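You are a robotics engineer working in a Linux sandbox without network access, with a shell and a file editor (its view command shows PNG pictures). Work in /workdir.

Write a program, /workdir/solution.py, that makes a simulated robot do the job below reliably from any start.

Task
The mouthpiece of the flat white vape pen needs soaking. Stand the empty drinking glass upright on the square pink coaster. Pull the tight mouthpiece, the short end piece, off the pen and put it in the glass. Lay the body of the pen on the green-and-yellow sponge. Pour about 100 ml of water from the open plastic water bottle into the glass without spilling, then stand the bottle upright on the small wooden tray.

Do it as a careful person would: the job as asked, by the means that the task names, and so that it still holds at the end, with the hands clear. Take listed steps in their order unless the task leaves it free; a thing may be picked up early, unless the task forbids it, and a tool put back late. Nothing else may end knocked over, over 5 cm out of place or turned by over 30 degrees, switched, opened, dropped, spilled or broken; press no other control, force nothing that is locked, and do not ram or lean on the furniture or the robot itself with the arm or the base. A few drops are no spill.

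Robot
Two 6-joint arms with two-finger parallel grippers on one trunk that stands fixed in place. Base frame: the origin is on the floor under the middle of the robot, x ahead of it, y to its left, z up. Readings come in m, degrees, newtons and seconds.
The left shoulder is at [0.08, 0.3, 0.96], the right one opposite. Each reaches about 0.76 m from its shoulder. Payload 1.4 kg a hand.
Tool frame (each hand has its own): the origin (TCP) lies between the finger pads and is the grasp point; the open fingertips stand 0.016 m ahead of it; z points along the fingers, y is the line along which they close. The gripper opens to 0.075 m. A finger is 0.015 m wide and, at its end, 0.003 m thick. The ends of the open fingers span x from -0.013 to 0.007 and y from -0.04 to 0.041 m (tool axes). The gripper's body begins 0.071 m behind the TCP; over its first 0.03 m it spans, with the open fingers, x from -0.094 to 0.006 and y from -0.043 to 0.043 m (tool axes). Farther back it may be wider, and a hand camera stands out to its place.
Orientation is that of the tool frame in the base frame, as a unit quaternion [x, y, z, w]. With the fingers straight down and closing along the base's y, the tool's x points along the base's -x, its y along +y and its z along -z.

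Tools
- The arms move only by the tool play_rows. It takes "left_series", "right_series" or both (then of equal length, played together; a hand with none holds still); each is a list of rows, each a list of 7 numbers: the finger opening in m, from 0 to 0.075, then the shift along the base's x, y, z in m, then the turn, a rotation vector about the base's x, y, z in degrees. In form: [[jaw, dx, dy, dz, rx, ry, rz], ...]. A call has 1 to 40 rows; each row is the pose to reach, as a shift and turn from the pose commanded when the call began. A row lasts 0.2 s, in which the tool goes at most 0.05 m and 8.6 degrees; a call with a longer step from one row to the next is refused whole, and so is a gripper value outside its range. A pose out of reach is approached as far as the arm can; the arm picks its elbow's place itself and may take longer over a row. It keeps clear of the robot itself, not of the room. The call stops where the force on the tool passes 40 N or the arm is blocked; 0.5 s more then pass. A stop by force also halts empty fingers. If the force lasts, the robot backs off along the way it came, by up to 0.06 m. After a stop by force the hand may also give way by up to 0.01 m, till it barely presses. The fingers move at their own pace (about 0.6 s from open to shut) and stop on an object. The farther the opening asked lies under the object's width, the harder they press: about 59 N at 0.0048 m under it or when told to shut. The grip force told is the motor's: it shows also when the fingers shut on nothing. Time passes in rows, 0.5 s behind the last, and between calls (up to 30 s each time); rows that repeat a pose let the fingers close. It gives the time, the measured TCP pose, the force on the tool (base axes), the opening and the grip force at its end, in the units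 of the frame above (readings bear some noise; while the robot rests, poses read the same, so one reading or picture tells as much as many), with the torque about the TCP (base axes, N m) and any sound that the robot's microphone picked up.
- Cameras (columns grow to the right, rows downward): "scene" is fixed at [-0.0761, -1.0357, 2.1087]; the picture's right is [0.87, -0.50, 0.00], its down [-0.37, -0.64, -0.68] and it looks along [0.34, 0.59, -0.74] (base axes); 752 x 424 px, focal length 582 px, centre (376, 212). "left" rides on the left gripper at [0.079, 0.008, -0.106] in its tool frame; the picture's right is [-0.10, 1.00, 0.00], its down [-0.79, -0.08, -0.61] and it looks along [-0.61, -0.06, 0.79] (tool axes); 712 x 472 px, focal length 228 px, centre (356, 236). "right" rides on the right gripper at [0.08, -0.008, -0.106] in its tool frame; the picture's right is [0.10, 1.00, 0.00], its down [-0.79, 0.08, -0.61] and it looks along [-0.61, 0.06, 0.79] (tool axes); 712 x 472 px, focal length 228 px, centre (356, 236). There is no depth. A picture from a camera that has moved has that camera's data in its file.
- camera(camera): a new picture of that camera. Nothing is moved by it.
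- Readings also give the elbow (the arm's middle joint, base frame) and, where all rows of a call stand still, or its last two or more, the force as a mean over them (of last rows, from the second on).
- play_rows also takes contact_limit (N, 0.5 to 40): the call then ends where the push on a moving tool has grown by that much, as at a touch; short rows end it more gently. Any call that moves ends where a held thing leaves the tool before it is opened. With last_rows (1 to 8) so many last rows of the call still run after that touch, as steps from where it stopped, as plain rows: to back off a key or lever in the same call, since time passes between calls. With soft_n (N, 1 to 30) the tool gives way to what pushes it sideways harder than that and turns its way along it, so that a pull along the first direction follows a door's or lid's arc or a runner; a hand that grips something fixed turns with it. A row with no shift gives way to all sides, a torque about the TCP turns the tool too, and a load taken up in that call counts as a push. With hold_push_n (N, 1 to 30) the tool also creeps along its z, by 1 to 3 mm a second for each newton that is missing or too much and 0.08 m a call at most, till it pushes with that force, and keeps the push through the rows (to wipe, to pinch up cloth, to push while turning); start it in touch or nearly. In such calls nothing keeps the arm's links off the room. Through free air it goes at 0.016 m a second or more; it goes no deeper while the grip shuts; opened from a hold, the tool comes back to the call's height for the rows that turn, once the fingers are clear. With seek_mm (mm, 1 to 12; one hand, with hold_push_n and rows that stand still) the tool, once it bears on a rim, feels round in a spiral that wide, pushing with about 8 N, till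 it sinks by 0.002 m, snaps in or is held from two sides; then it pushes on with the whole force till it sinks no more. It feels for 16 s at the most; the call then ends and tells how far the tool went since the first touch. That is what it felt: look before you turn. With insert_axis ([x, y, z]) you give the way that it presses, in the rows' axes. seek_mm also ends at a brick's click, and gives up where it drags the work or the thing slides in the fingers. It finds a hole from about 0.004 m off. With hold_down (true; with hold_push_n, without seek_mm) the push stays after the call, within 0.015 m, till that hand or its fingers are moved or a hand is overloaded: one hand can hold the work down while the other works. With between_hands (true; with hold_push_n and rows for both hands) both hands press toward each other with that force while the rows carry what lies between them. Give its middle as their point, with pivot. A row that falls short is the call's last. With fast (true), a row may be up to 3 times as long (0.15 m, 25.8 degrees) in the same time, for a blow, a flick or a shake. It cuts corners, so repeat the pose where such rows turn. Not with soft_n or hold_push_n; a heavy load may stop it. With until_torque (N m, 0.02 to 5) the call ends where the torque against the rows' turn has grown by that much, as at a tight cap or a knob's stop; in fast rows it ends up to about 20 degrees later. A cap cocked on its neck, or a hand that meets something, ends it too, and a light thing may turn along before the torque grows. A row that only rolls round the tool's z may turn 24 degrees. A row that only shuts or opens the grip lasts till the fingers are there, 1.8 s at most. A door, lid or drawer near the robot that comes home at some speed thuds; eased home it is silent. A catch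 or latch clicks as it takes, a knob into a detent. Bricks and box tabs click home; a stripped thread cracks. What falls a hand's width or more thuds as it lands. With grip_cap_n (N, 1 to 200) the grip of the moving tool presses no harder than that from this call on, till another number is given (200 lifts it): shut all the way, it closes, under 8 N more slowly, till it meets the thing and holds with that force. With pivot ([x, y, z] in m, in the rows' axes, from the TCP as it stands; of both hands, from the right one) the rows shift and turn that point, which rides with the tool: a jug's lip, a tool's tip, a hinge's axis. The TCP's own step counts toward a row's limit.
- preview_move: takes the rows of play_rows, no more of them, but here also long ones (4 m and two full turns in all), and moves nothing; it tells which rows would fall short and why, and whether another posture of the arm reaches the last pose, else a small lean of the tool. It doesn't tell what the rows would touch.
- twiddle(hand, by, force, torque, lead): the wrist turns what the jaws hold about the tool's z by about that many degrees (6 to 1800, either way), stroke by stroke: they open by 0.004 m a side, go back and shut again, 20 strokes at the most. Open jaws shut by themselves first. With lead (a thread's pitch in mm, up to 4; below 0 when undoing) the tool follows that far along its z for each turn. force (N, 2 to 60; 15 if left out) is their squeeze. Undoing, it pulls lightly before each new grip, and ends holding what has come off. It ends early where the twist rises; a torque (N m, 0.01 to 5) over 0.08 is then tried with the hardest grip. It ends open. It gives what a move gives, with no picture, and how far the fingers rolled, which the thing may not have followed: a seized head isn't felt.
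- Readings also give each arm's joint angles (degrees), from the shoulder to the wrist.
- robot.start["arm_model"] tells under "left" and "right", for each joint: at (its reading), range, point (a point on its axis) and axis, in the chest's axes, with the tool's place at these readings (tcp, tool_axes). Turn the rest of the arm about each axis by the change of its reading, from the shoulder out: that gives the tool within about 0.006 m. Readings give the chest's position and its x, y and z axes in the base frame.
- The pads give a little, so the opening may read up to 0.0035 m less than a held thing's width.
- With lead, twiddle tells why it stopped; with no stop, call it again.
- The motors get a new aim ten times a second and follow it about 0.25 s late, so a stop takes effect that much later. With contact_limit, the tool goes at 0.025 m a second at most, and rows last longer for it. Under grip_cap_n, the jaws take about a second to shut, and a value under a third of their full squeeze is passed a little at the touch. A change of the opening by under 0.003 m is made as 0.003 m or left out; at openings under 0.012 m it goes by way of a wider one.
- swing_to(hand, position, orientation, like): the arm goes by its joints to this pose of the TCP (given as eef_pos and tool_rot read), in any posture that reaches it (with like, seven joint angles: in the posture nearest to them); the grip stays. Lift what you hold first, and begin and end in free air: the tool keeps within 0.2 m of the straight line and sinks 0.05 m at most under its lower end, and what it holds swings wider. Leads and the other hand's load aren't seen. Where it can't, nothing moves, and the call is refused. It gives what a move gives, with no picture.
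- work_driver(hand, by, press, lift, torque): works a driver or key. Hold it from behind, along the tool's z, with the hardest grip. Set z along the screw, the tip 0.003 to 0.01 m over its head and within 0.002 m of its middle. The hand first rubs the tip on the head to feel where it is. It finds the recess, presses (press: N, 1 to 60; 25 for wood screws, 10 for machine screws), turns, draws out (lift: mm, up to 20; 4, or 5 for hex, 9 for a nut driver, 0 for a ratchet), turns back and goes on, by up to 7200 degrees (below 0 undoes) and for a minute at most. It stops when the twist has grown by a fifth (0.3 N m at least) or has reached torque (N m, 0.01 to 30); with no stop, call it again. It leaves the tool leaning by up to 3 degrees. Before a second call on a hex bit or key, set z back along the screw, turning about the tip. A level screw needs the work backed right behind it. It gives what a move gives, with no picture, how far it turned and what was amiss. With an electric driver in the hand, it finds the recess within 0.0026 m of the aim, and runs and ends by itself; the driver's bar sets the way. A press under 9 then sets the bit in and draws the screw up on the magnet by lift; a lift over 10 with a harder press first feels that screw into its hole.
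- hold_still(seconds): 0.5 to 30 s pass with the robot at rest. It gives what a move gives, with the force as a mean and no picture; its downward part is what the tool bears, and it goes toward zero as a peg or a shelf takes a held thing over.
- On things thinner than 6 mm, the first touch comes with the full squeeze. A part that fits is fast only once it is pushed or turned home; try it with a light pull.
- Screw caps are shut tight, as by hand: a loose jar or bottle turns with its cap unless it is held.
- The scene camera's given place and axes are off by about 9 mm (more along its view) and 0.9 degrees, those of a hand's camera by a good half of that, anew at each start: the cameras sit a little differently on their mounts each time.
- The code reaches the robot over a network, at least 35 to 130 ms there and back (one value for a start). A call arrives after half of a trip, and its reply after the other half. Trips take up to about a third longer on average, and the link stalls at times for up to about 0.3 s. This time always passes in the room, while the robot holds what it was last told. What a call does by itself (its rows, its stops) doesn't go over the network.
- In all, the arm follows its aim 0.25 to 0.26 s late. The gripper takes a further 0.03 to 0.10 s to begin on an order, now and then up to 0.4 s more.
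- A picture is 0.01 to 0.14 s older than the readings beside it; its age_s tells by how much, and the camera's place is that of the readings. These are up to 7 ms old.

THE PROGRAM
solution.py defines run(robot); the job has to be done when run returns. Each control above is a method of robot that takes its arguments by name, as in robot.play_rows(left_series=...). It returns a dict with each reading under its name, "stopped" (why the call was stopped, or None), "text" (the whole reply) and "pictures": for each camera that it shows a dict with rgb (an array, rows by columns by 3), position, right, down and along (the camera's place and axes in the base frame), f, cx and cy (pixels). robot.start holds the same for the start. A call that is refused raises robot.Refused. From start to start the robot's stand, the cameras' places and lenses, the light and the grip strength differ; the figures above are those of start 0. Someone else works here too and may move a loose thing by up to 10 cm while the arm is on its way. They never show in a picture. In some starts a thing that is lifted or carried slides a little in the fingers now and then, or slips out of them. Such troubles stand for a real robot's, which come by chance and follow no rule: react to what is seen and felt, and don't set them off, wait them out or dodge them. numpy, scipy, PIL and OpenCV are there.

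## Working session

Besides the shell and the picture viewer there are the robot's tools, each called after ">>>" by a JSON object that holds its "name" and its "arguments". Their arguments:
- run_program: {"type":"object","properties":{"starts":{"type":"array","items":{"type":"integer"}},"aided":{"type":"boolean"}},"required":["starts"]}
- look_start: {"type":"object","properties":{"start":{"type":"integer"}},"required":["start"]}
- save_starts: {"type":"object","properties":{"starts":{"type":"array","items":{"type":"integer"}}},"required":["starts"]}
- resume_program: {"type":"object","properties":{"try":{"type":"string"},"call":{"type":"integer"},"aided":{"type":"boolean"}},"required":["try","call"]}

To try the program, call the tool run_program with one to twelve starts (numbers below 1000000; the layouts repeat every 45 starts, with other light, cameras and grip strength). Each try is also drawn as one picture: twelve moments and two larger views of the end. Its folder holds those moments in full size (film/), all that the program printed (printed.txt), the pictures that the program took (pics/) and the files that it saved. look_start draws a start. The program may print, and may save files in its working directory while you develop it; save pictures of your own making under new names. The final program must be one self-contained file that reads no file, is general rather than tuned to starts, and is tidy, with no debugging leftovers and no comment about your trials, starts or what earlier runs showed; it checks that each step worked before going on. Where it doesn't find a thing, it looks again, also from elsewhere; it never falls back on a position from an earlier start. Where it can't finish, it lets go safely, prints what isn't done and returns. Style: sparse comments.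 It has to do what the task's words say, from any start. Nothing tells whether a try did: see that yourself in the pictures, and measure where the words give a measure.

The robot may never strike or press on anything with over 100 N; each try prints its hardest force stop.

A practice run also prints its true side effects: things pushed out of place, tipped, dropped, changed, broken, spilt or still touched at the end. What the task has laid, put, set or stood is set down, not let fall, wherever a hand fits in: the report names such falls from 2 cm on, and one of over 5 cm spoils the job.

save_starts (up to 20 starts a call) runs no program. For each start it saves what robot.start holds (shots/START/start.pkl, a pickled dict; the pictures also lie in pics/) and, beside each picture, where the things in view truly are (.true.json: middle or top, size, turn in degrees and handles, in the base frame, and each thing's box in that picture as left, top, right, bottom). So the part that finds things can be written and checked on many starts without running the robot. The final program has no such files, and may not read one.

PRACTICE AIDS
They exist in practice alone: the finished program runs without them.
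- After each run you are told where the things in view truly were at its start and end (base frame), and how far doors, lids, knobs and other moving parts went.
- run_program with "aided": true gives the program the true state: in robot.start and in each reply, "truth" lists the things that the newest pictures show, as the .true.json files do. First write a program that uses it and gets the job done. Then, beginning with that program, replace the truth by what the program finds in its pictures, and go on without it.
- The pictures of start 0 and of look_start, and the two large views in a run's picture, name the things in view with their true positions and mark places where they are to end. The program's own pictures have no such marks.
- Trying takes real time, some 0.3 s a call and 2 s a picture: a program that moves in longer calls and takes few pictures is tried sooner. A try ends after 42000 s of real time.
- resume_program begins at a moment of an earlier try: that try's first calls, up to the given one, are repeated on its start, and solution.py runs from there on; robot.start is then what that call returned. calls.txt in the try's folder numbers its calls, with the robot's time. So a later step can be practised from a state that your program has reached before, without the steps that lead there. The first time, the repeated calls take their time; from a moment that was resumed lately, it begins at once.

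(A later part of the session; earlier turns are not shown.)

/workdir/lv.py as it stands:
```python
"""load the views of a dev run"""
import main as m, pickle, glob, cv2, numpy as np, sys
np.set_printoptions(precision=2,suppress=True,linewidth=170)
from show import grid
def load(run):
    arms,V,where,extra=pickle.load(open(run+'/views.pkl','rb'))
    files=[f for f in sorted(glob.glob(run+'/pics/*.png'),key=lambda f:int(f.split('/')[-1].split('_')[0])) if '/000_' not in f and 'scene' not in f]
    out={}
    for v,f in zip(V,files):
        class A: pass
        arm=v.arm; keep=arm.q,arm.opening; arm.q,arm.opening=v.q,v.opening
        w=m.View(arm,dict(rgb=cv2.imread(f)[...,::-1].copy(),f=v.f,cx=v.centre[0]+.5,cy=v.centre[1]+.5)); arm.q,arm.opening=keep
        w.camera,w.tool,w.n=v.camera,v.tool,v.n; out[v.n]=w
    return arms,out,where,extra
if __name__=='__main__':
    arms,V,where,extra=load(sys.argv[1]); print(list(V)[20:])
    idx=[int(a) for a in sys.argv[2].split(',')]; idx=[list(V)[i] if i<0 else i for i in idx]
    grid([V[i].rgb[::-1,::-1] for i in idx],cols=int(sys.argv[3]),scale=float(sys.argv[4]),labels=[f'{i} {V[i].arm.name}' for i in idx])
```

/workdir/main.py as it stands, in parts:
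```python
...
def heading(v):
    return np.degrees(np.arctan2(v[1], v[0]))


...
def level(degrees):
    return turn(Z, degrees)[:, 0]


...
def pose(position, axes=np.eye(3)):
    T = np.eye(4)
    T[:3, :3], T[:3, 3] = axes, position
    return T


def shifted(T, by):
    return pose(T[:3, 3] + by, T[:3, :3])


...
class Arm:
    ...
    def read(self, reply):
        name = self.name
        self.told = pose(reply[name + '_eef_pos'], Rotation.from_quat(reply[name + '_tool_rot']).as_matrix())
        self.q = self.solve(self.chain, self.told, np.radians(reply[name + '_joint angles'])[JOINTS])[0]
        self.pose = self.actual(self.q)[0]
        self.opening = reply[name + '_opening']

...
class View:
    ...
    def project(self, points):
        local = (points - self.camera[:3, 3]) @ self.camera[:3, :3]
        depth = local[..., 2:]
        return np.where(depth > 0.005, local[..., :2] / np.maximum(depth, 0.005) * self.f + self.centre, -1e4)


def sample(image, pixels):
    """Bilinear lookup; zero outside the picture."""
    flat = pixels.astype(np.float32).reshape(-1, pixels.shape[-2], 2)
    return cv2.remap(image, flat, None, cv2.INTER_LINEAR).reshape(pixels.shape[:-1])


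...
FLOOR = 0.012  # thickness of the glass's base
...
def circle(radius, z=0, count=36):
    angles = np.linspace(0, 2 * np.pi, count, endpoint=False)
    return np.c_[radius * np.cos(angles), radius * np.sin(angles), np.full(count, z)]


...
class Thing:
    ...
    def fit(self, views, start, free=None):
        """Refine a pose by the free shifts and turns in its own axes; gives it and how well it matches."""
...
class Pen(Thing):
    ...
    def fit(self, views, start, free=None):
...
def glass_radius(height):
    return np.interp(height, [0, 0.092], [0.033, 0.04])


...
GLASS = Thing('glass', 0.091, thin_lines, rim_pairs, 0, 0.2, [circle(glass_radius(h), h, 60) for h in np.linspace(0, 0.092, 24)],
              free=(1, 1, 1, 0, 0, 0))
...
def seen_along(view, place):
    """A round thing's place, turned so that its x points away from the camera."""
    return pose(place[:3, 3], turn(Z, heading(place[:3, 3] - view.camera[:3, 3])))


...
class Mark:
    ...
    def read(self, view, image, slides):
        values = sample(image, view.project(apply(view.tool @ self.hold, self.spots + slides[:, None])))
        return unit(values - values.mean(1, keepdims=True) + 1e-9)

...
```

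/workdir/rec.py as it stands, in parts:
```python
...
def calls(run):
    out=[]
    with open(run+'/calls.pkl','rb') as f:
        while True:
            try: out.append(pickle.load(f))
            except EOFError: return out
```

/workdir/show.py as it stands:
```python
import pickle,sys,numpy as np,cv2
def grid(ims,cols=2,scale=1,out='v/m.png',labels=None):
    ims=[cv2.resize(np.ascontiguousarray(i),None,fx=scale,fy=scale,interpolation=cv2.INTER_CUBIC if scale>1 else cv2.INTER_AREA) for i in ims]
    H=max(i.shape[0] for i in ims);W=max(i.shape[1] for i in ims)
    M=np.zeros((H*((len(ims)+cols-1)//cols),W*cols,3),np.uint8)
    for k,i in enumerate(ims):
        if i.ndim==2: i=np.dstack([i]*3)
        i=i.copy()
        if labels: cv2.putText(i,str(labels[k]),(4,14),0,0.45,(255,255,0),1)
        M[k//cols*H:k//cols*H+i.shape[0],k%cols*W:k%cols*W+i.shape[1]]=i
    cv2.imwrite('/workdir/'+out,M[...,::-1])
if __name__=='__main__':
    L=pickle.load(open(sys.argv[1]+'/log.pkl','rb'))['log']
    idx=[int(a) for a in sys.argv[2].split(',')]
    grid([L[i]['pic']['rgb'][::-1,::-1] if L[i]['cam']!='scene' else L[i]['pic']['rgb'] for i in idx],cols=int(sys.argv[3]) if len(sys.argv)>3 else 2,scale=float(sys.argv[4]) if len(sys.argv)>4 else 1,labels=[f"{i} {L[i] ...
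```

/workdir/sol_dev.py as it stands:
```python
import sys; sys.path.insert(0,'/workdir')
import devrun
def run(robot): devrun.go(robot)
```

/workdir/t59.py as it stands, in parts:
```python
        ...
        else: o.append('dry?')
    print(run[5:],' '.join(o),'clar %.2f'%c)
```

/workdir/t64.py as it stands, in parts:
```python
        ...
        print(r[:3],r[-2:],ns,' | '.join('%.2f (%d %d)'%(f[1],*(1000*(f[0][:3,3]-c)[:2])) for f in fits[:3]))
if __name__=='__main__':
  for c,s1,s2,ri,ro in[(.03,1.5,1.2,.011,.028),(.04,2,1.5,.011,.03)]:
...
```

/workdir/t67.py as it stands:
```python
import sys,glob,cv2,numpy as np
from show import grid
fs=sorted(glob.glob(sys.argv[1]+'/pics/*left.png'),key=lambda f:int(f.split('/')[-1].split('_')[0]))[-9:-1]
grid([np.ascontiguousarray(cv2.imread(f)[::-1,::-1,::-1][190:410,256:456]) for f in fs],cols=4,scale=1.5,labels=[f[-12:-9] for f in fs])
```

View /workdir/v/m.png

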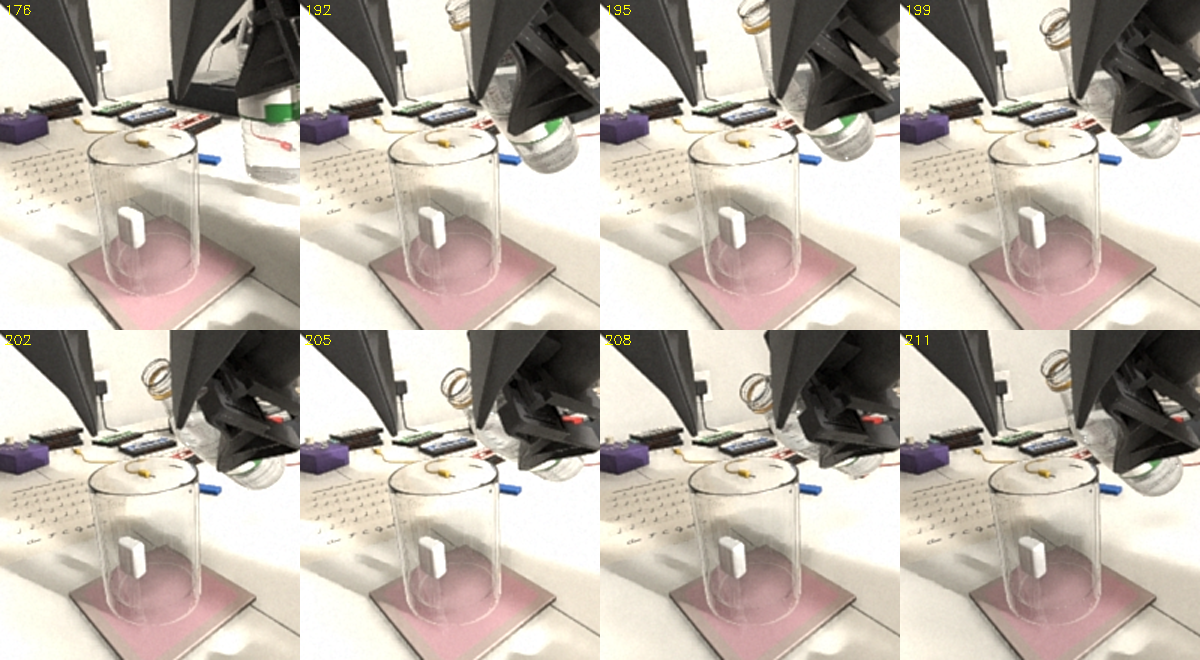

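```bash
cd /workdir; cp sol_dev.py solution.py; cat rec.py; python - <<'E'
import pickle,collections
C=pickle.load(open('runs/031_start38/calls.pkl','rb'))
print(type(C),len(C)); 
import re
print(collections.Counter(re.findall(r'heard[^\n\\]*',str(C))))
E
```

```text
import pickle
class Rec:
    """Development only: logs every call and reply."""
    def __init__(s,robot):
        s._r=robot; s.start=robot.start; s.Refused=robot.Refused; s.f=open('calls.pkl','wb'); s.n=0; s._put('start',{},robot.start)
    def _put(s,n,kw,r):
        r=dict(r); r['pictures']={c:{k:v for k,v in p.items() if k!='rgb'} for c,p in r.get('pictures',{}).items()}
        pickle.dump((s.n,n,kw,r),s.f); s.f.flush()
    def __getattr__(s,n):
        def f(**kw):
            s.n+=1; r=getattr(s._r,n)(**kw); s._put(n,kw,r); return r
        return f
def calls(run):
    out=[]
    with open(run+'/calls.pkl','rb') as f:
        while True:
            try: out.append(pickle.load(f))
            except EOFError: return out
<class 'tuple'> 4
Counter()
```

>>> {"name": "run_program", "arguments": {"starts": [144], "aided": true}}

```text
start 144: the program ran to its end; ended at 256 s after 186 calls; force stops 0; side effects: none; picture: runs/033_start144/film.png
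truly, at the start (base frame, m): drinking glass middle [0.53, -0.22, 0.796], turned -90.0 degrees; coaster middle [0.66, -0.1, 0.752], turned -90.0 degrees; vape pen middle [0.509, 0.282, 0.756], turned 68.0 degrees; vape mouthpiece middle [0.559, 0.262, 0.756], turned 68.0 degrees; sponge middle [0.5, -0.09, 0.766]; water bottle middle [0.67, -0.26, 0.856], turned -90.0 degrees; wooden tray middle [0.53, -0.35, 0.756], turned 0.0 degrees; end of the coiled cable middle [0.446, 0.368, 0.756], turned -79.0 degrees; studio headphones middle [0.532, 0.095, 0.792], turned -66.0 degrees; headphone cable middle [0.443, 0.3, 0.655]; chequered mouse pad middle [0.584, 0.522, 0.751], turned -91.0 degrees; B5 piano key middle [0.705, 0.306, 0.792], turned to -0.0 degrees (shut 0.0, open 3.0); A5 piano key middle [0.706, 0.331, 0.792], turned to -0.0 degrees (shut 0.0, open 3.0); computer mouse middle [0.554, 0.563, 0.763], turned -89.0 degrees; G5 piano key middle [0.707, 0.357, 0.792], turned to -0.0 degrees (shut 0.0, open 3.0); C6 piano key middle [0.714, 0.285, 0.792], turned to -0.0 degrees (shut 0.0, open 3.0)
truly, at the end (base frame, m): drinking glass middle [0.656, -0.1, 0.8], turned -70.0 degrees; coaster middle [0.66, -0.1, 0.752], turned -90.0 degrees; vape pen middle [0.496, -0.087, 0.788], turned 33.0 degrees; sponge middle [0.501, -0.091, 0.766]; water bottle middle [0.528, -0.35, 0.86], turned -100.0 degrees; wooden tray middle [0.53, -0.35, 0.756], turned 0.0 degrees; end of the coiled cable middle [0.446, 0.368, 0.756], turned -79.0 degrees; studio headphones middle [0.532, 0.095, 0.792], turned -66.0 degrees; headphone cable middle [0.443, 0.3, 0.655]; B5 piano key middle [0.705, 0.306, 0.792], turned to -0.0 degrees (shut 0.0, open 3.0); A5 piano key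 middle [0.706, 0.331, 0.792], turned to -0.0 degrees (shut 0.0, open 3.0); C6 piano key middle [0.714, 0.285, 0.792], turned to -0.0 degrees (shut 0.0, open 3.0)
truly, parts that move: B5 piano key turns from 0 (shut) to 3 (open) degrees: -0 at the start, -0 to -0 on the way, -0 at the end; A5 piano key turns from 0 (shut) to 3 (open) degrees: -0 at the start, -0 to -0 on the way, -0 at the end; G5 piano key turns from 0 (shut) to 3 (open) degrees: -0 at the start, -0 to -0 on the way, -0 at the end; C6 piano key turns from 0 (shut) to 3 (open) degrees: -0 at the start, -0 to -0 on the way, -0 at the end; menu mouse button slides from 0 (shut) to 1 (open) mm: -0 at the start, -0 to -0 on the way, -0 at the end; main mouse button slides from 0 (shut) to 1 (open) mm: -0 at the start, -0 to -0 on the way, -0 at the end; E5 piano key turns from 0 (shut) to 3 (open) degrees: -0 at the start, -0 to -0 on the way, -0 at the end; F5 piano key turns from 0 (shut) to 3 (open) degrees: -0 at the start, -0 to -0 on the way, -0 at the end
Done; the water stands 42 mm over the foot of the glass
```

```bash
cd /workdir; grep "water_level\|tilt\|slide\|RECOVER\|glance" runs/033_start144/log.txt | tail -36 | cut -c1-90 | awk '{printf "%s; ", $0}'; echo; python - <<'E'
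import rec,re,collections,glob
for r in ['runs/031_start38','runs/033_start144']:
    C=rec.calls(r)
    print([(n,l) for n,name,kw,rep in C for l in rep.get('text','').splitlines() if 'heard' in l])
print(len(glob.glob('runs/*/views.pkl')))
E
python t67.py runs/033_start144; cat t54.py | head -30
```

```text
[105] glance sponge 6 [493. -89. 751.]; [107] glance sponge 3 [494. -86. 751.]; [117] glance tray 2 [ 527. -351.  751.]; [119] glance bottle 1 [ 669. -260.  749.]; [121] glance bottle 2 [ 670. -262.  748.]; [127] slide 0 q0.98 [-0.1 -0.1] 0; [128] glance glass 4 [656. -98. 750.]; [130] slide 0 q0.97 [-0.1 -0.1] 0; [132] slide 0 q0.98 [-0.1 -0.1] 0; [134] slide 0 q0.98 [ 0. -0.] 0; [136] slide 0 q0.98 [0.4 0.1] 0; [138] slide 0 q0.97 [-0.1 -0.1] 0; [140] slide 0 q0.95 [-0.1 -0.1] 0; [142] slide 0 q0.96 [-0.3 -0.1] 0; [143] water_level 0.015 0.0 False; [143] tilt 40; [144] slide 0 q0.94 [-0.5 -0.2] 0; [146] water_level 0.04 0.18 False; [146] tilt 45.0; [147] slide 0 q0.95 [-0.5 -0.2] 0; [149] water_level 0.042 0.37 True; [149] tilt 50.0; [152] water_level 0.042 0.69 True; [152] tilt 38.0; [155] slide 0 q0.96 [-0.2 -0.1] 0; [157] slide 0 q0.97 [-0.1 -0.1] 0; [159] slide 0 q0.98 [0.4 0.1] 0; [161] slide 0 q0.97 [ 0.  -0.1] 0; [163] slide 0 q0.97 [-0.2 -0.1] 0; [165] slide 0 q0.98 [-0.1 -0.1] 0; [167] slide 0 q0.98 [ 0.1 -0.1] 0; [169] slide 0 q0.99 [ 0.1 -0.1] 0; [171] slide 0 q0.98 [0.5 0. ] 0; [173] glance tray 4 [ 524. -348.  751.]; [174] slide 1 q0.98 [0.5 0. ] 0; [184] glance bottle 4 [ 527. -351.  755.]; 
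[(83, 'heard: pop')]
[(89, 'heard: pop')]
68
import sys,re,numpy as np,main as m,cv2
from lv import load
from show import grid
run=sys.argv[1]; ns=[int(a) for a in sys.argv[2].split(',')]
arms,V,where,extra=load(run); L=open(run+'/log.txt').read(); lev={int(a):float(b) for a,b in re.findall(r'\[(\d+)\] water_level (\S+)',L)}
dry=V[min(lev)]; G=m.pose(where['glass'][:3,3]); G=m.GLASS.fit([dry],m.seen_along(dry,G),(0,.5,.5,0,0,0))[0]; foot=G[:3,3]
print('eye',dry.camera[:3,3]-foot)
ims=[];ch=[]
for n in ns:
    v=V[n]; c=v.project(foot[None]+.045*m.Z)[0]; k=2.2; M=np.array([[-k,0,130+k*c[0]],[0,-k,170+k*c[1]]])
    a=cv2.warpAffine(v.rgb,M,(260,340),flags=cv2.INTER_CUBIC); d=v.tint-dry.tint
    d=np.hypot(*(cv2.GaussianBlur(p.astype(np.float32),(0,0),.7) for p in(d.real,d.imag)))
    b=cv2.warpAffine(np.uint8(np.clip(np.dstack([d]*3)/.15,0,1)*255),M,(260,340))
    for h,col in((lev[n],(255,0,0)),(.012,(0,255,0))):
        for p in v.project(foot+m.circle(m.glass_radius(h)-.002,h,24))@M[:,:2].T+M[:,2]: cv2.circle(b,tuple(p.astype(int)),1,col,-1)
    ims.append(a); ch.append(b)
grid(ims+ch,cols=len(ns),scale=1,labels=[f'{n} {1000*lev[n]:.1f}' for n in ns]*2)
```

```bash
cd /workdir; python t54.py runs/033_start144 143,146,149,152 && python - <<'E'
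from lv import load
import numpy as np
arms,V,where,extra=load('runs/033_start144')
for n in (143,146,149,152):
    v=V[n]; print(n,'clipped',(v.rgb.max(2)>=253).mean().round(3),'mean',v.rgb.reshape(-1,3).mean(0).round(1),'corner',v.rgb[20:60,20:120].reshape(-1,3).mean(0).round(1))
E
```

```text
eye [-0.19  0.13  0.18]
143 clipped 0.246 mean [159.7 154.2 145. ] corner [186.2 179.8 162.3]
146 clipped 0.226 mean [157.3 151.8 142.4] corner [182.6 175.4 158.2]
149 clipped 0.206 mean [154.  148.4 138.7] corner [177.4 170.4 153.5]
152 clipped 0.088 mean [141.2 135.3 125.1] corner [159.9 153.3 137.9]
```

View /workdir/v/m.png

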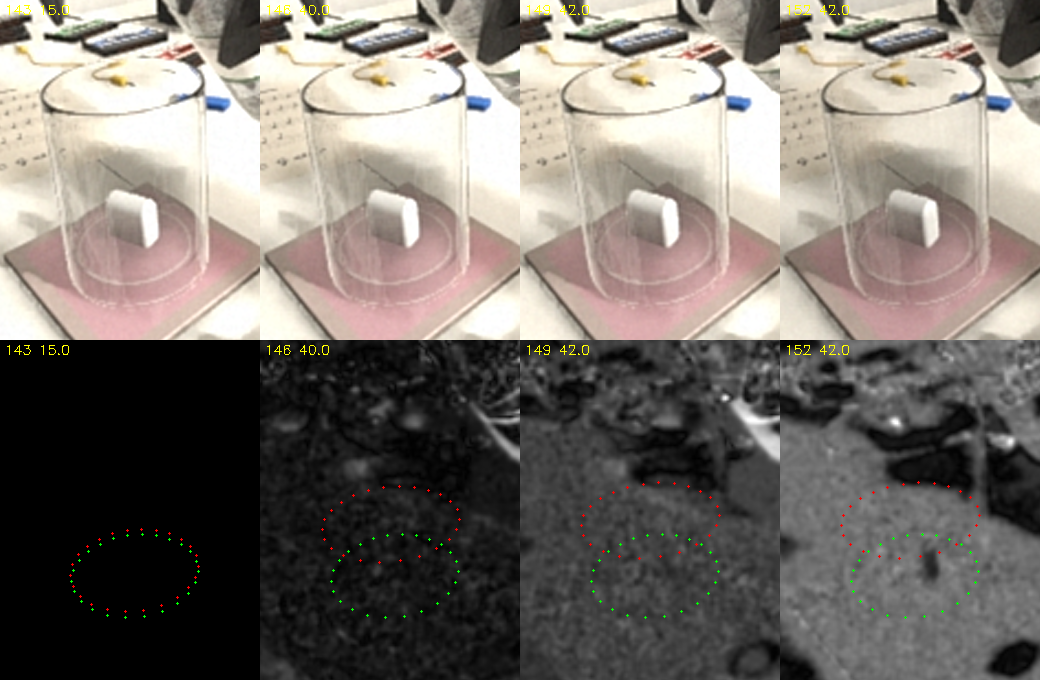

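```bash
cd /workdir; cat > t68.py <<'E'
"""collect gauge pictures of dev runs"""
import re,glob,pickle,numpy as np,main as m
from lv import load
out={}
for run in sorted(glob.glob('runs/02[2-9]_*')+glob.glob('runs/03*')):
    try: L=open(run+'/log.txt').read()
    except OSError: continue
    rows=re.findall(r'\[(\d+)\] water_level (\S+) (\S+) ?(\S*)',L)
    if len(rows)<3: continue
    arms,V,where,extra=load(run)
    ns=[int(r[0]) for r in rows if int(r[0]) in V]
    if 'glass' not in where or len(ns)<3: continue
    dry=V[ns[0]]; G=m.pose(where['glass'][:3,3])
    G=max((m.GLASS.fit([dry],m.shifted(m.seen_along(dry,G),up*m.Z),(0,.5,.5,0,0,0)) for up in(0,-.003,.003)),key=lambda f:f[1])[0]
    import rec
    out[run[5:]]=dict(foot=G[:3,3],camera=dry.camera,f=dry.f,centre=dry.centre,free=dry.free,ns=ns,rgb=np.array([V[n].rgb for n in ns]),old=rows)
    np.savez('/tmp/pour_'+run[5:]+'.npz',**{k:v for k,v in out.pop(run[5:]).items() if k!='old'})
    print(run[5:],len(ns),'clip %.2f'%(dry.rgb.max(2)>=253).mean(),end='; ')
E
python t68.py; cat > t70.py <<'E'
import sys,glob,re,cv2,numpy as np
from show import grid
ims=[];labs=[]
for s in (135,139,146):
    r=f'runs/032_start{s}'
    fs=sorted(glob.glob(r+'/pics/*left.png'),key=lambda f:int(f.split('/')[-1].split('_')[0]))
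    for f in (fs[-22],fs[-13],fs[-8],fs[-2]):
        ims.append(np.ascontiguousarray(cv2.imread(f)[::-1,::-1,::-1][265:405,276:436])); labs.append(f'{s} '+f[-12:-9])
grid(ims,cols=4,scale=1.7,labels=labs)
E
python t70.py
```

```text
026_start20 24 clip 0.00; 026_start21 25 clip 0.01; 026_start22 27 clip 0.03; 026_start28 30 clip 0.00; 026_start29 25 clip 0.00; 026_start30 25 clip 0.00; 027_start33 86 clip 0.02; 028_start33 45 clip 0.00; 030_start33 40 clip 0.01; 031_start38 27 clip 0.00; 031_start39 27 clip 0.03; 031_start40 26 clip 0.00; 031_start41 27 clip 0.00; 031_start42 25 clip 0.00; 031_start43 28 clip 0.00; 033_start144 4 clip 0.25; 
```

View /workdir/v/m.png

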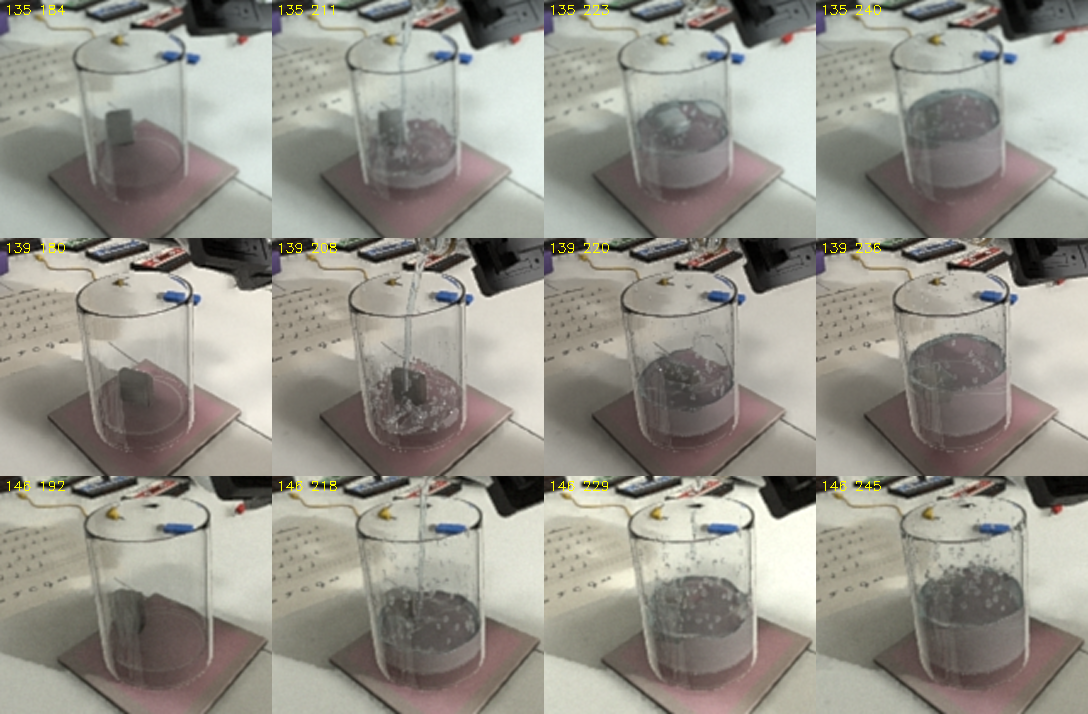

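```bash
cd /workdir; cat > t69.py <<'E'
import glob,numpy as np,cv2,main as m,sys
from main import *
def mkview(D,rgb):
    v=object.__new__(m.View); v.rgb=rgb; v.f=float(D['f']); v.centre=D['centre']; v.camera=D['camera']; v.free=D['free']
    smooth = cv2.GaussianBlur(rgb.astype(np.float32), (0, 0), 0.6) + 6
    bright = smooth.sum(2); logs = np.log(smooth / np.median(smooth[bright >= np.percentile(bright, 70)], 0))
    v.shade, v.tint = logs.mean(2), (logs[..., 0] - logs[..., 1]) + 1j * (logs[..., 2] - logs[..., 1]); return v
def change_since(dry, view):
    before, after = (np.log(cv2.GaussianBlur(v.rgb.astype(np.float32), (0, 0), 0.6) + 6) for v in (dry, view))
    sound = (np.maximum(before, after).max(2) < np.log(245)) & (before.mean(2) > np.log(80)) & (view.free > 0)
    gain = np.median((after - before)[sound], 0)
    ceiling = np.log(250) + np.minimum(gain, 0)
    return (np.minimum(after, ceiling) - np.minimum(before + gain, ceiling)).astype(np.float32)
def wet_new(view,dry,foot):
    pixels = view.project(foot + np.array([circle(radius, FLOOR) for radius in np.linspace(0.01, 0.028, 7)]))
    red, green, blue = (sample(part, pixels) for part in cv2.split(cv2.GaussianBlur(change_since(dry, view), (0, 0), 1.2)))
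    return np.median(np.hypot(red-green, blue-green))
def level_new(view,dry,foot):
    red, green, blue = cv2.split(change_since(dry, view))
    cue = (blue - red) / 0.08 - (red + green + blue) / 0.9
    heights = np.arange(FLOOR, 0.075, 0.0005)
    arc = np.array([level(heading(foot - view.camera[:3, 3]) + angle) for angle in range(-60, 61, 5)])
    wall = foot + (glass_radius(heights) - 0.002)[:, None, None] * arc + heights[:, None, None] * Z
    profile = np.clip(np.median(sample(cue, view.project(wall)), 1), -0.5, 1.5)
    edges = np.convolve(profile, np.repeat([-1, 1], 6) / 6, 'valid')
    return heights[6 + edges.argmax()], edges.max()
def series(D,gains,wetf,levf,thr=.028):
    V=[mkview(D,np.uint8(np.clip(im*g,0,255))) for im,g in zip(D['rgb'],gains)]; dry=V[0]; out=[]; started=False
    for v in V[1:]:
        w=wetf(v,V[0],D['foot']); l,c=levf(v,dry,D['foot']); out.append((float(w),l,c))
        if w>thr: started=True
        if not started: dry=v
    return out
def report(name,D,S,ref=None):
    k=next((i for i,s in enumerate(ref or S) if s[0]>.028),len(S))
    d=S[:max(k-1,1)]; w=S[k+1:]
    print(name,'dry wet<=%.3f clar<=%.2f'%(max(s[0] for s in d),max(s[2] for s in d)),'| wet>=%.3f'%min([s[0] for s in w] or [0]),' '.join('%d'%round(1000*s[1]) if s[2]>.22 else '?' for s in S[k:][-12:]),'clar %.2f'%S[-1][2])
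if __name__=='__main__':
  for f in sorted(glob.glob('/tmp/pour_*.npz')):
    D=dict(np.load(f)); n=len(D['rgb']); name=f[10:-4].replace('start','')
    if n>50: continue
    S=series(D,np.ones(n),wet_new,level_new); report(name+' plain',D,S)
    top=np.percentile(D['rgb'][0].max(2),65); g=255/top*(1+.12*np.cos(np.arange(n)*.9))
    if '144' not in name: report(name+' burnt',D,series(D,g,wet_new,level_new),S)
    else: print(S)
E
python t69.py
```

```text
026_20 plain dry wet<=0.016 clar<=0.09 | wet>=0.064 19 26 29 31 32 34 36 37 39 40 clar 0.80
026_20 burnt dry wet<=0.021 clar<=0.04 | wet>=0.069 ? ? 28 30 32 33 33 35 38 38 clar 0.54
026_21 plain dry wet<=0.008 clar<=0.09 | wet>=0.051 ? ? ? 24 26 26 32 37 38 41 41 clar 1.11
026_21 burnt dry wet<=0.008 clar<=0.11 | wet>=0.054 ? ? ? 23 26 27 32 36 37 40 41 clar 1.18
026_22 plain dry wet<=0.005 clar<=0.06 | wet>=0.051 ? ? 23 25 28 32 33 33 37 38 42 42 clar 0.91
026_22 burnt dry wet<=0.007 clar<=0.09 | wet>=0.048 ? ? 16 16 16 16 16 16 16 17 43 42 clar 0.67
026_28 plain dry wet<=0.007 clar<=0.08 | wet>=0.051 29 30 34 35 36 38 36 37 39 39 43 44 clar 0.94
026_28 burnt dry wet<=0.008 clar<=0.07 | wet>=0.056 27 30 33 34 35 36 35 35 38 30 29 42 clar 0.74
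026_29 plain dry wet<=0.006 clar<=0.07 | wet>=0.067 23 27 32 33 37 37 39 42 42 clar 0.87
026_29 burnt dry wet<=0.011 clar<=0.22 | wet>=0.056 15 15 15 15 15 15 15 15 15 clar 0.77
026_30 plain dry wet<=0.006 clar<=0.06 | wet>=0.063 ? ? 26 32 34 37 38 39 41 42 clar 1.03
026_30 burnt dry wet<=0.008 clar<=0.06 | wet>=0.060 ? 22 26 32 34 36 37 39 41 42 clar 1.15
028_33 plain dry wet<=0.006 clar<=0.06 | wet>=0.054 38 38 38 38 38 38 38 38 38 38 40 40 clar 0.97
028_33 burnt dry wet<=0.007 clar<=0.06 | wet>=0.052 36 36 36 36 37 36 37 37 37 37 39 39 clar 1.09
030_33 plain dry wet<=0.013 clar<=0.09 | wet>=0.065 40 40 40 40 40 40 40 40 40 40 44 45 clar 1.07
030_33 burnt dry wet<=0.016 clar<=0.07 | wet>=0.075 39 39 39 39 39 39 39 39 40 40 42 44 clar 1.32
031_38 plain dry wet<=0.009 clar<=0.16 | wet>=0.062 25 26 27 27 30 33 36 38 39 40 41 42 clar 1.03
031_38 burnt dry wet<=0.009 clar<=0.17 | wet>=0.063 25 26 27 27 30 33 35 37 38 40 41 42 clar 1.15
031_39 plain dry wet<=0.005 clar<=0.05 | wet>=0.056 23 ? 27 30 33 31 36 37 39 41 44 43 clar 1.05
031_39 burnt dry wet<=0.006 clar<=0.07 | wet>=0.057 23 23 26 29 31 31 36 36 38 41 43 43 clar 1.06
031_40 plain dry wet<=0.007 clar<=0.06 | wet>=0.067 ? 23 25 29 28 34 34 37 38 39 41 43 clar 1.07
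031_40 burnt dry wet<=0.008 clar<=0.05 | wet>=0.068 ? 23 25 29 28 34 34 36 37 38 40 42 clar 1.28
031_41 plain dry wet<=0.012 clar<=0.13 | wet>=0.064 ? 23 25 24 31 29 32 36 39 43 43 clar 1.03
031_41 burnt dry wet<=0.013 clar<=0.13 | wet>=0.064 ? 22 25 24 31 29 31 35 38 42 42 clar 1.06
031_42 plain dry wet<=0.005 clar<=0.06 | wet>=0.066 ? ? 24 27 30 30 31 37 40 41 clar 0.99
031_42 burnt dry wet<=0.007 clar<=0.06 | wet>=0.056 ? ? 23 26 30 30 32 35 37 39 clar 0.61
031_43 plain dry wet<=0.011 clar<=0.11 | wet>=0.050 23 25 28 29 31 33 37 37 38 39 44 44 clar 1.08
031_43 burnt dry wet<=0.011 clar<=0.15 | wet>=0.052 23 25 29 29 31 33 32 36 36 36 42 42 clar 1.04
033_144 plain dry wet<=0.005 clar<=0.10 | wet>=0.000  clar 0.11
[(0.004447644576430321, np.float64(0.02250000000000001), np.float64(0.08144154058148463)), (0.004816512577235699, np.float64(0.03900000000000002), np.float64(0.10012165922671555)), (0.0057702576741576195, np.float64(0.04550000000000003), np.float64(0.10856389688948788))]
```

```bash
cd /workdir; cat > t71.py <<'E'
from t69 import *
def profiles(view,dry,foot,side,span=50):
    ch=change_since(dry, view); heights = np.arange(FLOOR, 0.075, 0.0005)
    arc = np.array([level(heading(foot - view.camera[:3, 3]) + side + angle) for angle in range(-span, span+1, 5)])
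    wall = foot + (glass_radius(heights) - 0.002)[:, None, None] * arc + heights[:, None, None] * Z
    r,g,b=(np.median(sample(p,view.project(wall)),1) for p in cv2.split(ch)); return (r+g+b)/3,b-r
if __name__=='__main__':
  for f in sorted(glob.glob('/tmp/pour_*.npz'))[:15:2]:
    D=dict(np.load(f)); V=[mkview(D,im) for im in D['rgb']]
    S=series(D,np.ones(len(V)),wet_new,level_new); k=next(i for i,s in enumerate(S) if s[0]>.028)
    sh,bl=profiles(V[-1],V[k-1],D['foot'],180)
    print(f[10:-4],'far %.1f'%(1000*S[-1][1]),'near shade',np.round(100*sh[4:92:4]).astype(int).tolist(),'\n     blue',np.round(100*bl[4:92:4]).astype(int).tolist())
  print(np.round(1000*np.arange(FLOOR, 0.075, 0.0005)[4:92:4]).astype(int).tolist())
  import re
  for r in sorted(glob.glob('runs/032_*')):
    fs=sorted(glob.glob(r+'/pics/*left.png'),key=lambda f:int(f.split('/')[-1].split('_')[0]))[-8:-1]
    ims=[cv2.imread(f) for f in fs]
    print(r[-3:],[int(np.median(i[:200,:200,1])) for i in ims],'glass area burnt',['%.2f'%(i[130:190,330:390].min(2)>=245).mean() for i in ims[::3]],'p90',int(np.percentile(ims[0][130:190,330:390],90)))
E
python t71.py
```

```text
026_start20 far 39.5 near shade [21, 22, 19, 21, 21, 20, 19, 18, 16, 12, 13, 15, 11, 3, -3, -9, -9, -9, -12, -18, -29, -40] 
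     blue [7, 8, 7, 7, 9, 10, 9, 8, 7, 7, 9, 7, 9, 8, 10, 7, 6, 8, 7, 5, 1, 0]
026_start22 far 41.5 near shade [7, 6, 7, 7, 7, 6, 7, 7, 7, 8, 10, 9, 7, 3, -5, -6, -11, -5, -14, -18, -22, -28] 
     blue [7, 7, 9, 8, 7, 8, 8, 9, 9, 9, 10, 11, 10, 9, 11, 10, 6, 7, 5, 5, 5, 0]
026_start29 far 42.0 near shade [14, 12, 11, 10, 9, 7, 5, 2, 0, 2, -1, 0, 0, -4, -9, -10, -10, -11, -11, -17, -20, -28] 
     blue [6, 7, 8, 8, 8, 7, 6, 4, 5, 7, 3, 4, 7, 11, 10, 9, 8, 6, 4, -1, 4, -2]
027_start33 far 43.5 near shade [10, 11, 12, 12, 13, 14, 16, 17, 19, 20, 20, 20, 17, 16, 9, -7, -7, -9, -7, -7, -5, -1] 
     blue [5, 5, 6, 6, 7, 7, 4, 8, 8, 8, 7, 7, 9, 11, 4, -1, 4, 0, 1, 3, 0, 3]
030_start33 far 45.0 near shade [8, 7, 9, 9, 9, 8, 9, 8, 9, 11, 10, 11, 5, 0, 9, -4, -8, -4, -5, -3, -8, -15] 
     blue [5, 3, 5, 5, 6, 4, 3, 4, 3, 2, 6, 4, 3, 3, 6, 4, 2, 0, 2, 4, 2, 5]
031_start39 far 42.5 near shade [8, 8, 7, 7, 7, 7, 6, 7, 7, 8, 9, 9, 6, 5, 11, 5, 6, -1, 0, 0, 3, 2] 
     blue [3, 5, 5, 4, 6, 6, 4, 5, 6, 6, 10, 10, 9, 8, 11, 4, 4, 3, 2, 3, 3, 2]
031_start41 far 42.5 near shade [7, 7, 7, 6, 6, 7, 8, 7, 8, 8, 8, 10, 8, 7, -10, -9, -13, -18, -11, -18, -21, -20] 
     blue [4, 6, 6, 7, 6, 7, 6, 8, 7, 8, 10, 9, 10, 9, 4, 6, 3, 4, 4, 2, 1, 7]
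031_start43 far 43.5 near shade [15, 16, 14, 15, 15, 15, 16, 14, 16, 16, 17, 15, 8, 6, 7, -12, -11, -4, 0, -1, 2, 3] 
     blue [5, 7, 6, 4, 4, 5, 6, 5, 5, 6, 7, 8, 5, 9, 8, 6, 1, 4, 3, 2, 3, 0]
[14, 16, 18, 20, 22, 24, 26, 28, 30, 32, 34, 36, 38, 40, 42, 44, 46, 48, 50, 52, 54, 56]
135 [85, 88, 84, 85, 85, 86, 84] glass area burnt ['0.00', '0.00', '0.00'] p90 207
136 [188, 185, 180, 187, 174, 174, 188] glass area burnt ['0.00', '0.00', '0.00'] p90 220
137 [168, 172, 170, 161, 158, 166, 171] glass area burnt ['0.00', '0.00', '0.00'] p90 183
138 [166, 167, 175, 162, 176, 181, 171] glass area burnt ['0.00', '0.00', '0.00'] p90 194
139 [77, 80, 83, 88, 72, 91, 86] glass area burnt ['0.00', '0.00', '0.00'] p90 180
140 [159, 161, 182, 172, 177, 165, 161] glass area burnt ['0.00', '0.00', '0.00'] p90 179
141 [158, 146, 157, 147, 152, 158, 164] glass area burnt ['0.00', '0.00', '0.00'] p90 178
142 [170, 154, 157, 164, 166, 166, 166] glass area burnt ['0.00', '0.00', '0.00'] p90 187
143 [150, 145, 149, 151, 150, 144, 145] glass area burnt ['0.00', '0.00', '0.00'] p90 190
144 [237, 241, 234, 231, 243, 218, 209] glass area burnt ['0.17', '0.10', '0.01'] p90 255
145 [155, 153, 164, 148, 157, 157, 151] glass area burnt ['0.00', '0.00', '0.00'] p90 179
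146 [118, 107, 104, 112, 100, 112, 101] glass area burnt ['0.00', '0.00', '0.00'] p90 228
```

```bash
cd /workdir; cat > t72.py <<'E'
from t69 import *
import re
for f in sorted(glob.glob('/tmp/pour_*.npz')):
    D=dict(np.load(f)); n=len(D['rgb']); name=f[10:-4].replace('start','')
    if n>50 or '144' in name: continue
    S=series(D,np.ones(n),wet_new,level_new)
    v=mkview(D,D['rgb'][0]); px=v.project(D['foot']+np.array([circle(.03,h) for h in(.04,.05,.06)]))
    top=np.percentile(sample(D['rgb'][0][...,1].astype(np.float32),px),80); g=255*1.25/top*(1+.1*np.cos(np.arange(n)*.9))
    report(name+' x%.1f'%g.mean(),D,series(D,g,wet_new,level_new),S); print('      plain ends',[round(1000*s[1]) for s in S[-4:]])
for r in sorted(glob.glob('runs/02[4-6]_*')+glob.glob('runs/031_*')):
    L=open(r+'/log.txt').read(); T=re.findall(r'water_level \S+ \S+ (\S+)\n\S+ tilt (\S+)',L)
    t=[float(b) for a,b in T if a=='True']
    if t: print(r[5:],t[0],max(t),end='; ')
E
python t72.py | awk '/plain ends/{printf " %s\n",$0; next}{printf "%s",$0}' | sed 's/  */ /g; s/dry wet<=/d/; s/clar<=/c/'
```

```text
026_20 x1.7 d0.017 c0.05 | wet>=0.068 17 26 29 30 32 34 35 36 38 39 clar 0.79 plain ends [36, 37, 39, 40]
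026_21 x1.7 d0.008 c0.10 | wet>=0.053 ? ? ? 22 26 27 32 36 37 40 41 clar 1.17 plain ends [37, 38, 41, 41]
026_22 x1.9 d0.009 c0.18 | wet>=0.024 ? ? ? ? 50 17 27 18 46 30 19 49 clar 0.35 plain ends [37, 38, 42, 42]
026_28 x1.7 d0.008 c0.07 | wet>=0.057 27 30 33 34 35 36 35 35 38 37 29 42 clar 0.79 plain ends [39, 39, 43, 44]
026_29 x2.1 d0.013 c0.22 | wet>=0.028 ? 18 18 18 16 16 21 17 42 clar 0.62 plain ends [37, 39, 42, 42]
026_30 x1.7 d0.007 c0.07 | wet>=0.061 ? 22 26 31 34 36 38 39 41 42 clar 1.16 plain ends [38, 39, 41, 42]
028_33 x1.8 d0.007 c0.06 | wet>=0.047 36 36 36 36 36 36 36 37 37 37 38 39 clar 0.92 plain ends [38, 38, 40, 40]
030_33 x1.7 d0.017 c0.07 | wet>=0.069 39 39 39 39 39 39 39 39 39 39 42 44 clar 1.19 plain ends [40, 40, 44, 45]
031_38 x2.2 d0.010 c0.16 | wet>=0.060 25 26 27 27 29 33 35 37 38 39 40 42 clar 1.11 plain ends [39, 40, 41, 42]
031_39 x1.5 d0.007 c0.06 | wet>=0.054 23 23 26 29 33 31 36 36 38 40 42 42 clar 1.02 plain ends [39, 41, 44, 43]
031_40 x1.7 d0.009 c0.05 | wet>=0.068 ? 23 25 29 28 33 34 36 37 38 39 42 clar 1.09 plain ends [38, 39, 41, 43]
031_41 x2.1 d0.013 c0.12 | wet>=0.047 ? 21 27 25 ? 28 31 34 38 41 41 clar 0.56 plain ends [36, 39, 43, 43]
031_42 x1.7 d0.008 c0.07 | wet>=0.048 ? ? 34 26 30 30 35 35 35 35 clar 0.47 plain ends [31, 37, 40, 41]
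031_43 x1.9 d0.012 c0.18 | wet>=0.052 23 25 29 29 31 33 32 36 36 36 42 42 clar 0.92 plain ends [38, 39, 44, 44]Traceback (most recent call last):
  File "/workdir/t72.py", line 11, in <module>
    L=open(r+'/log.txt').read(); T=re.findall(r'water_level \S+ \S+ (\S+)\n\S+ tilt (\S+)',L)
      ~~~~^^^^^^^^^^^^^^
FileNotFoundError: [Errno 2] No such file or directory: 'runs/025_start24/log.txt'
```

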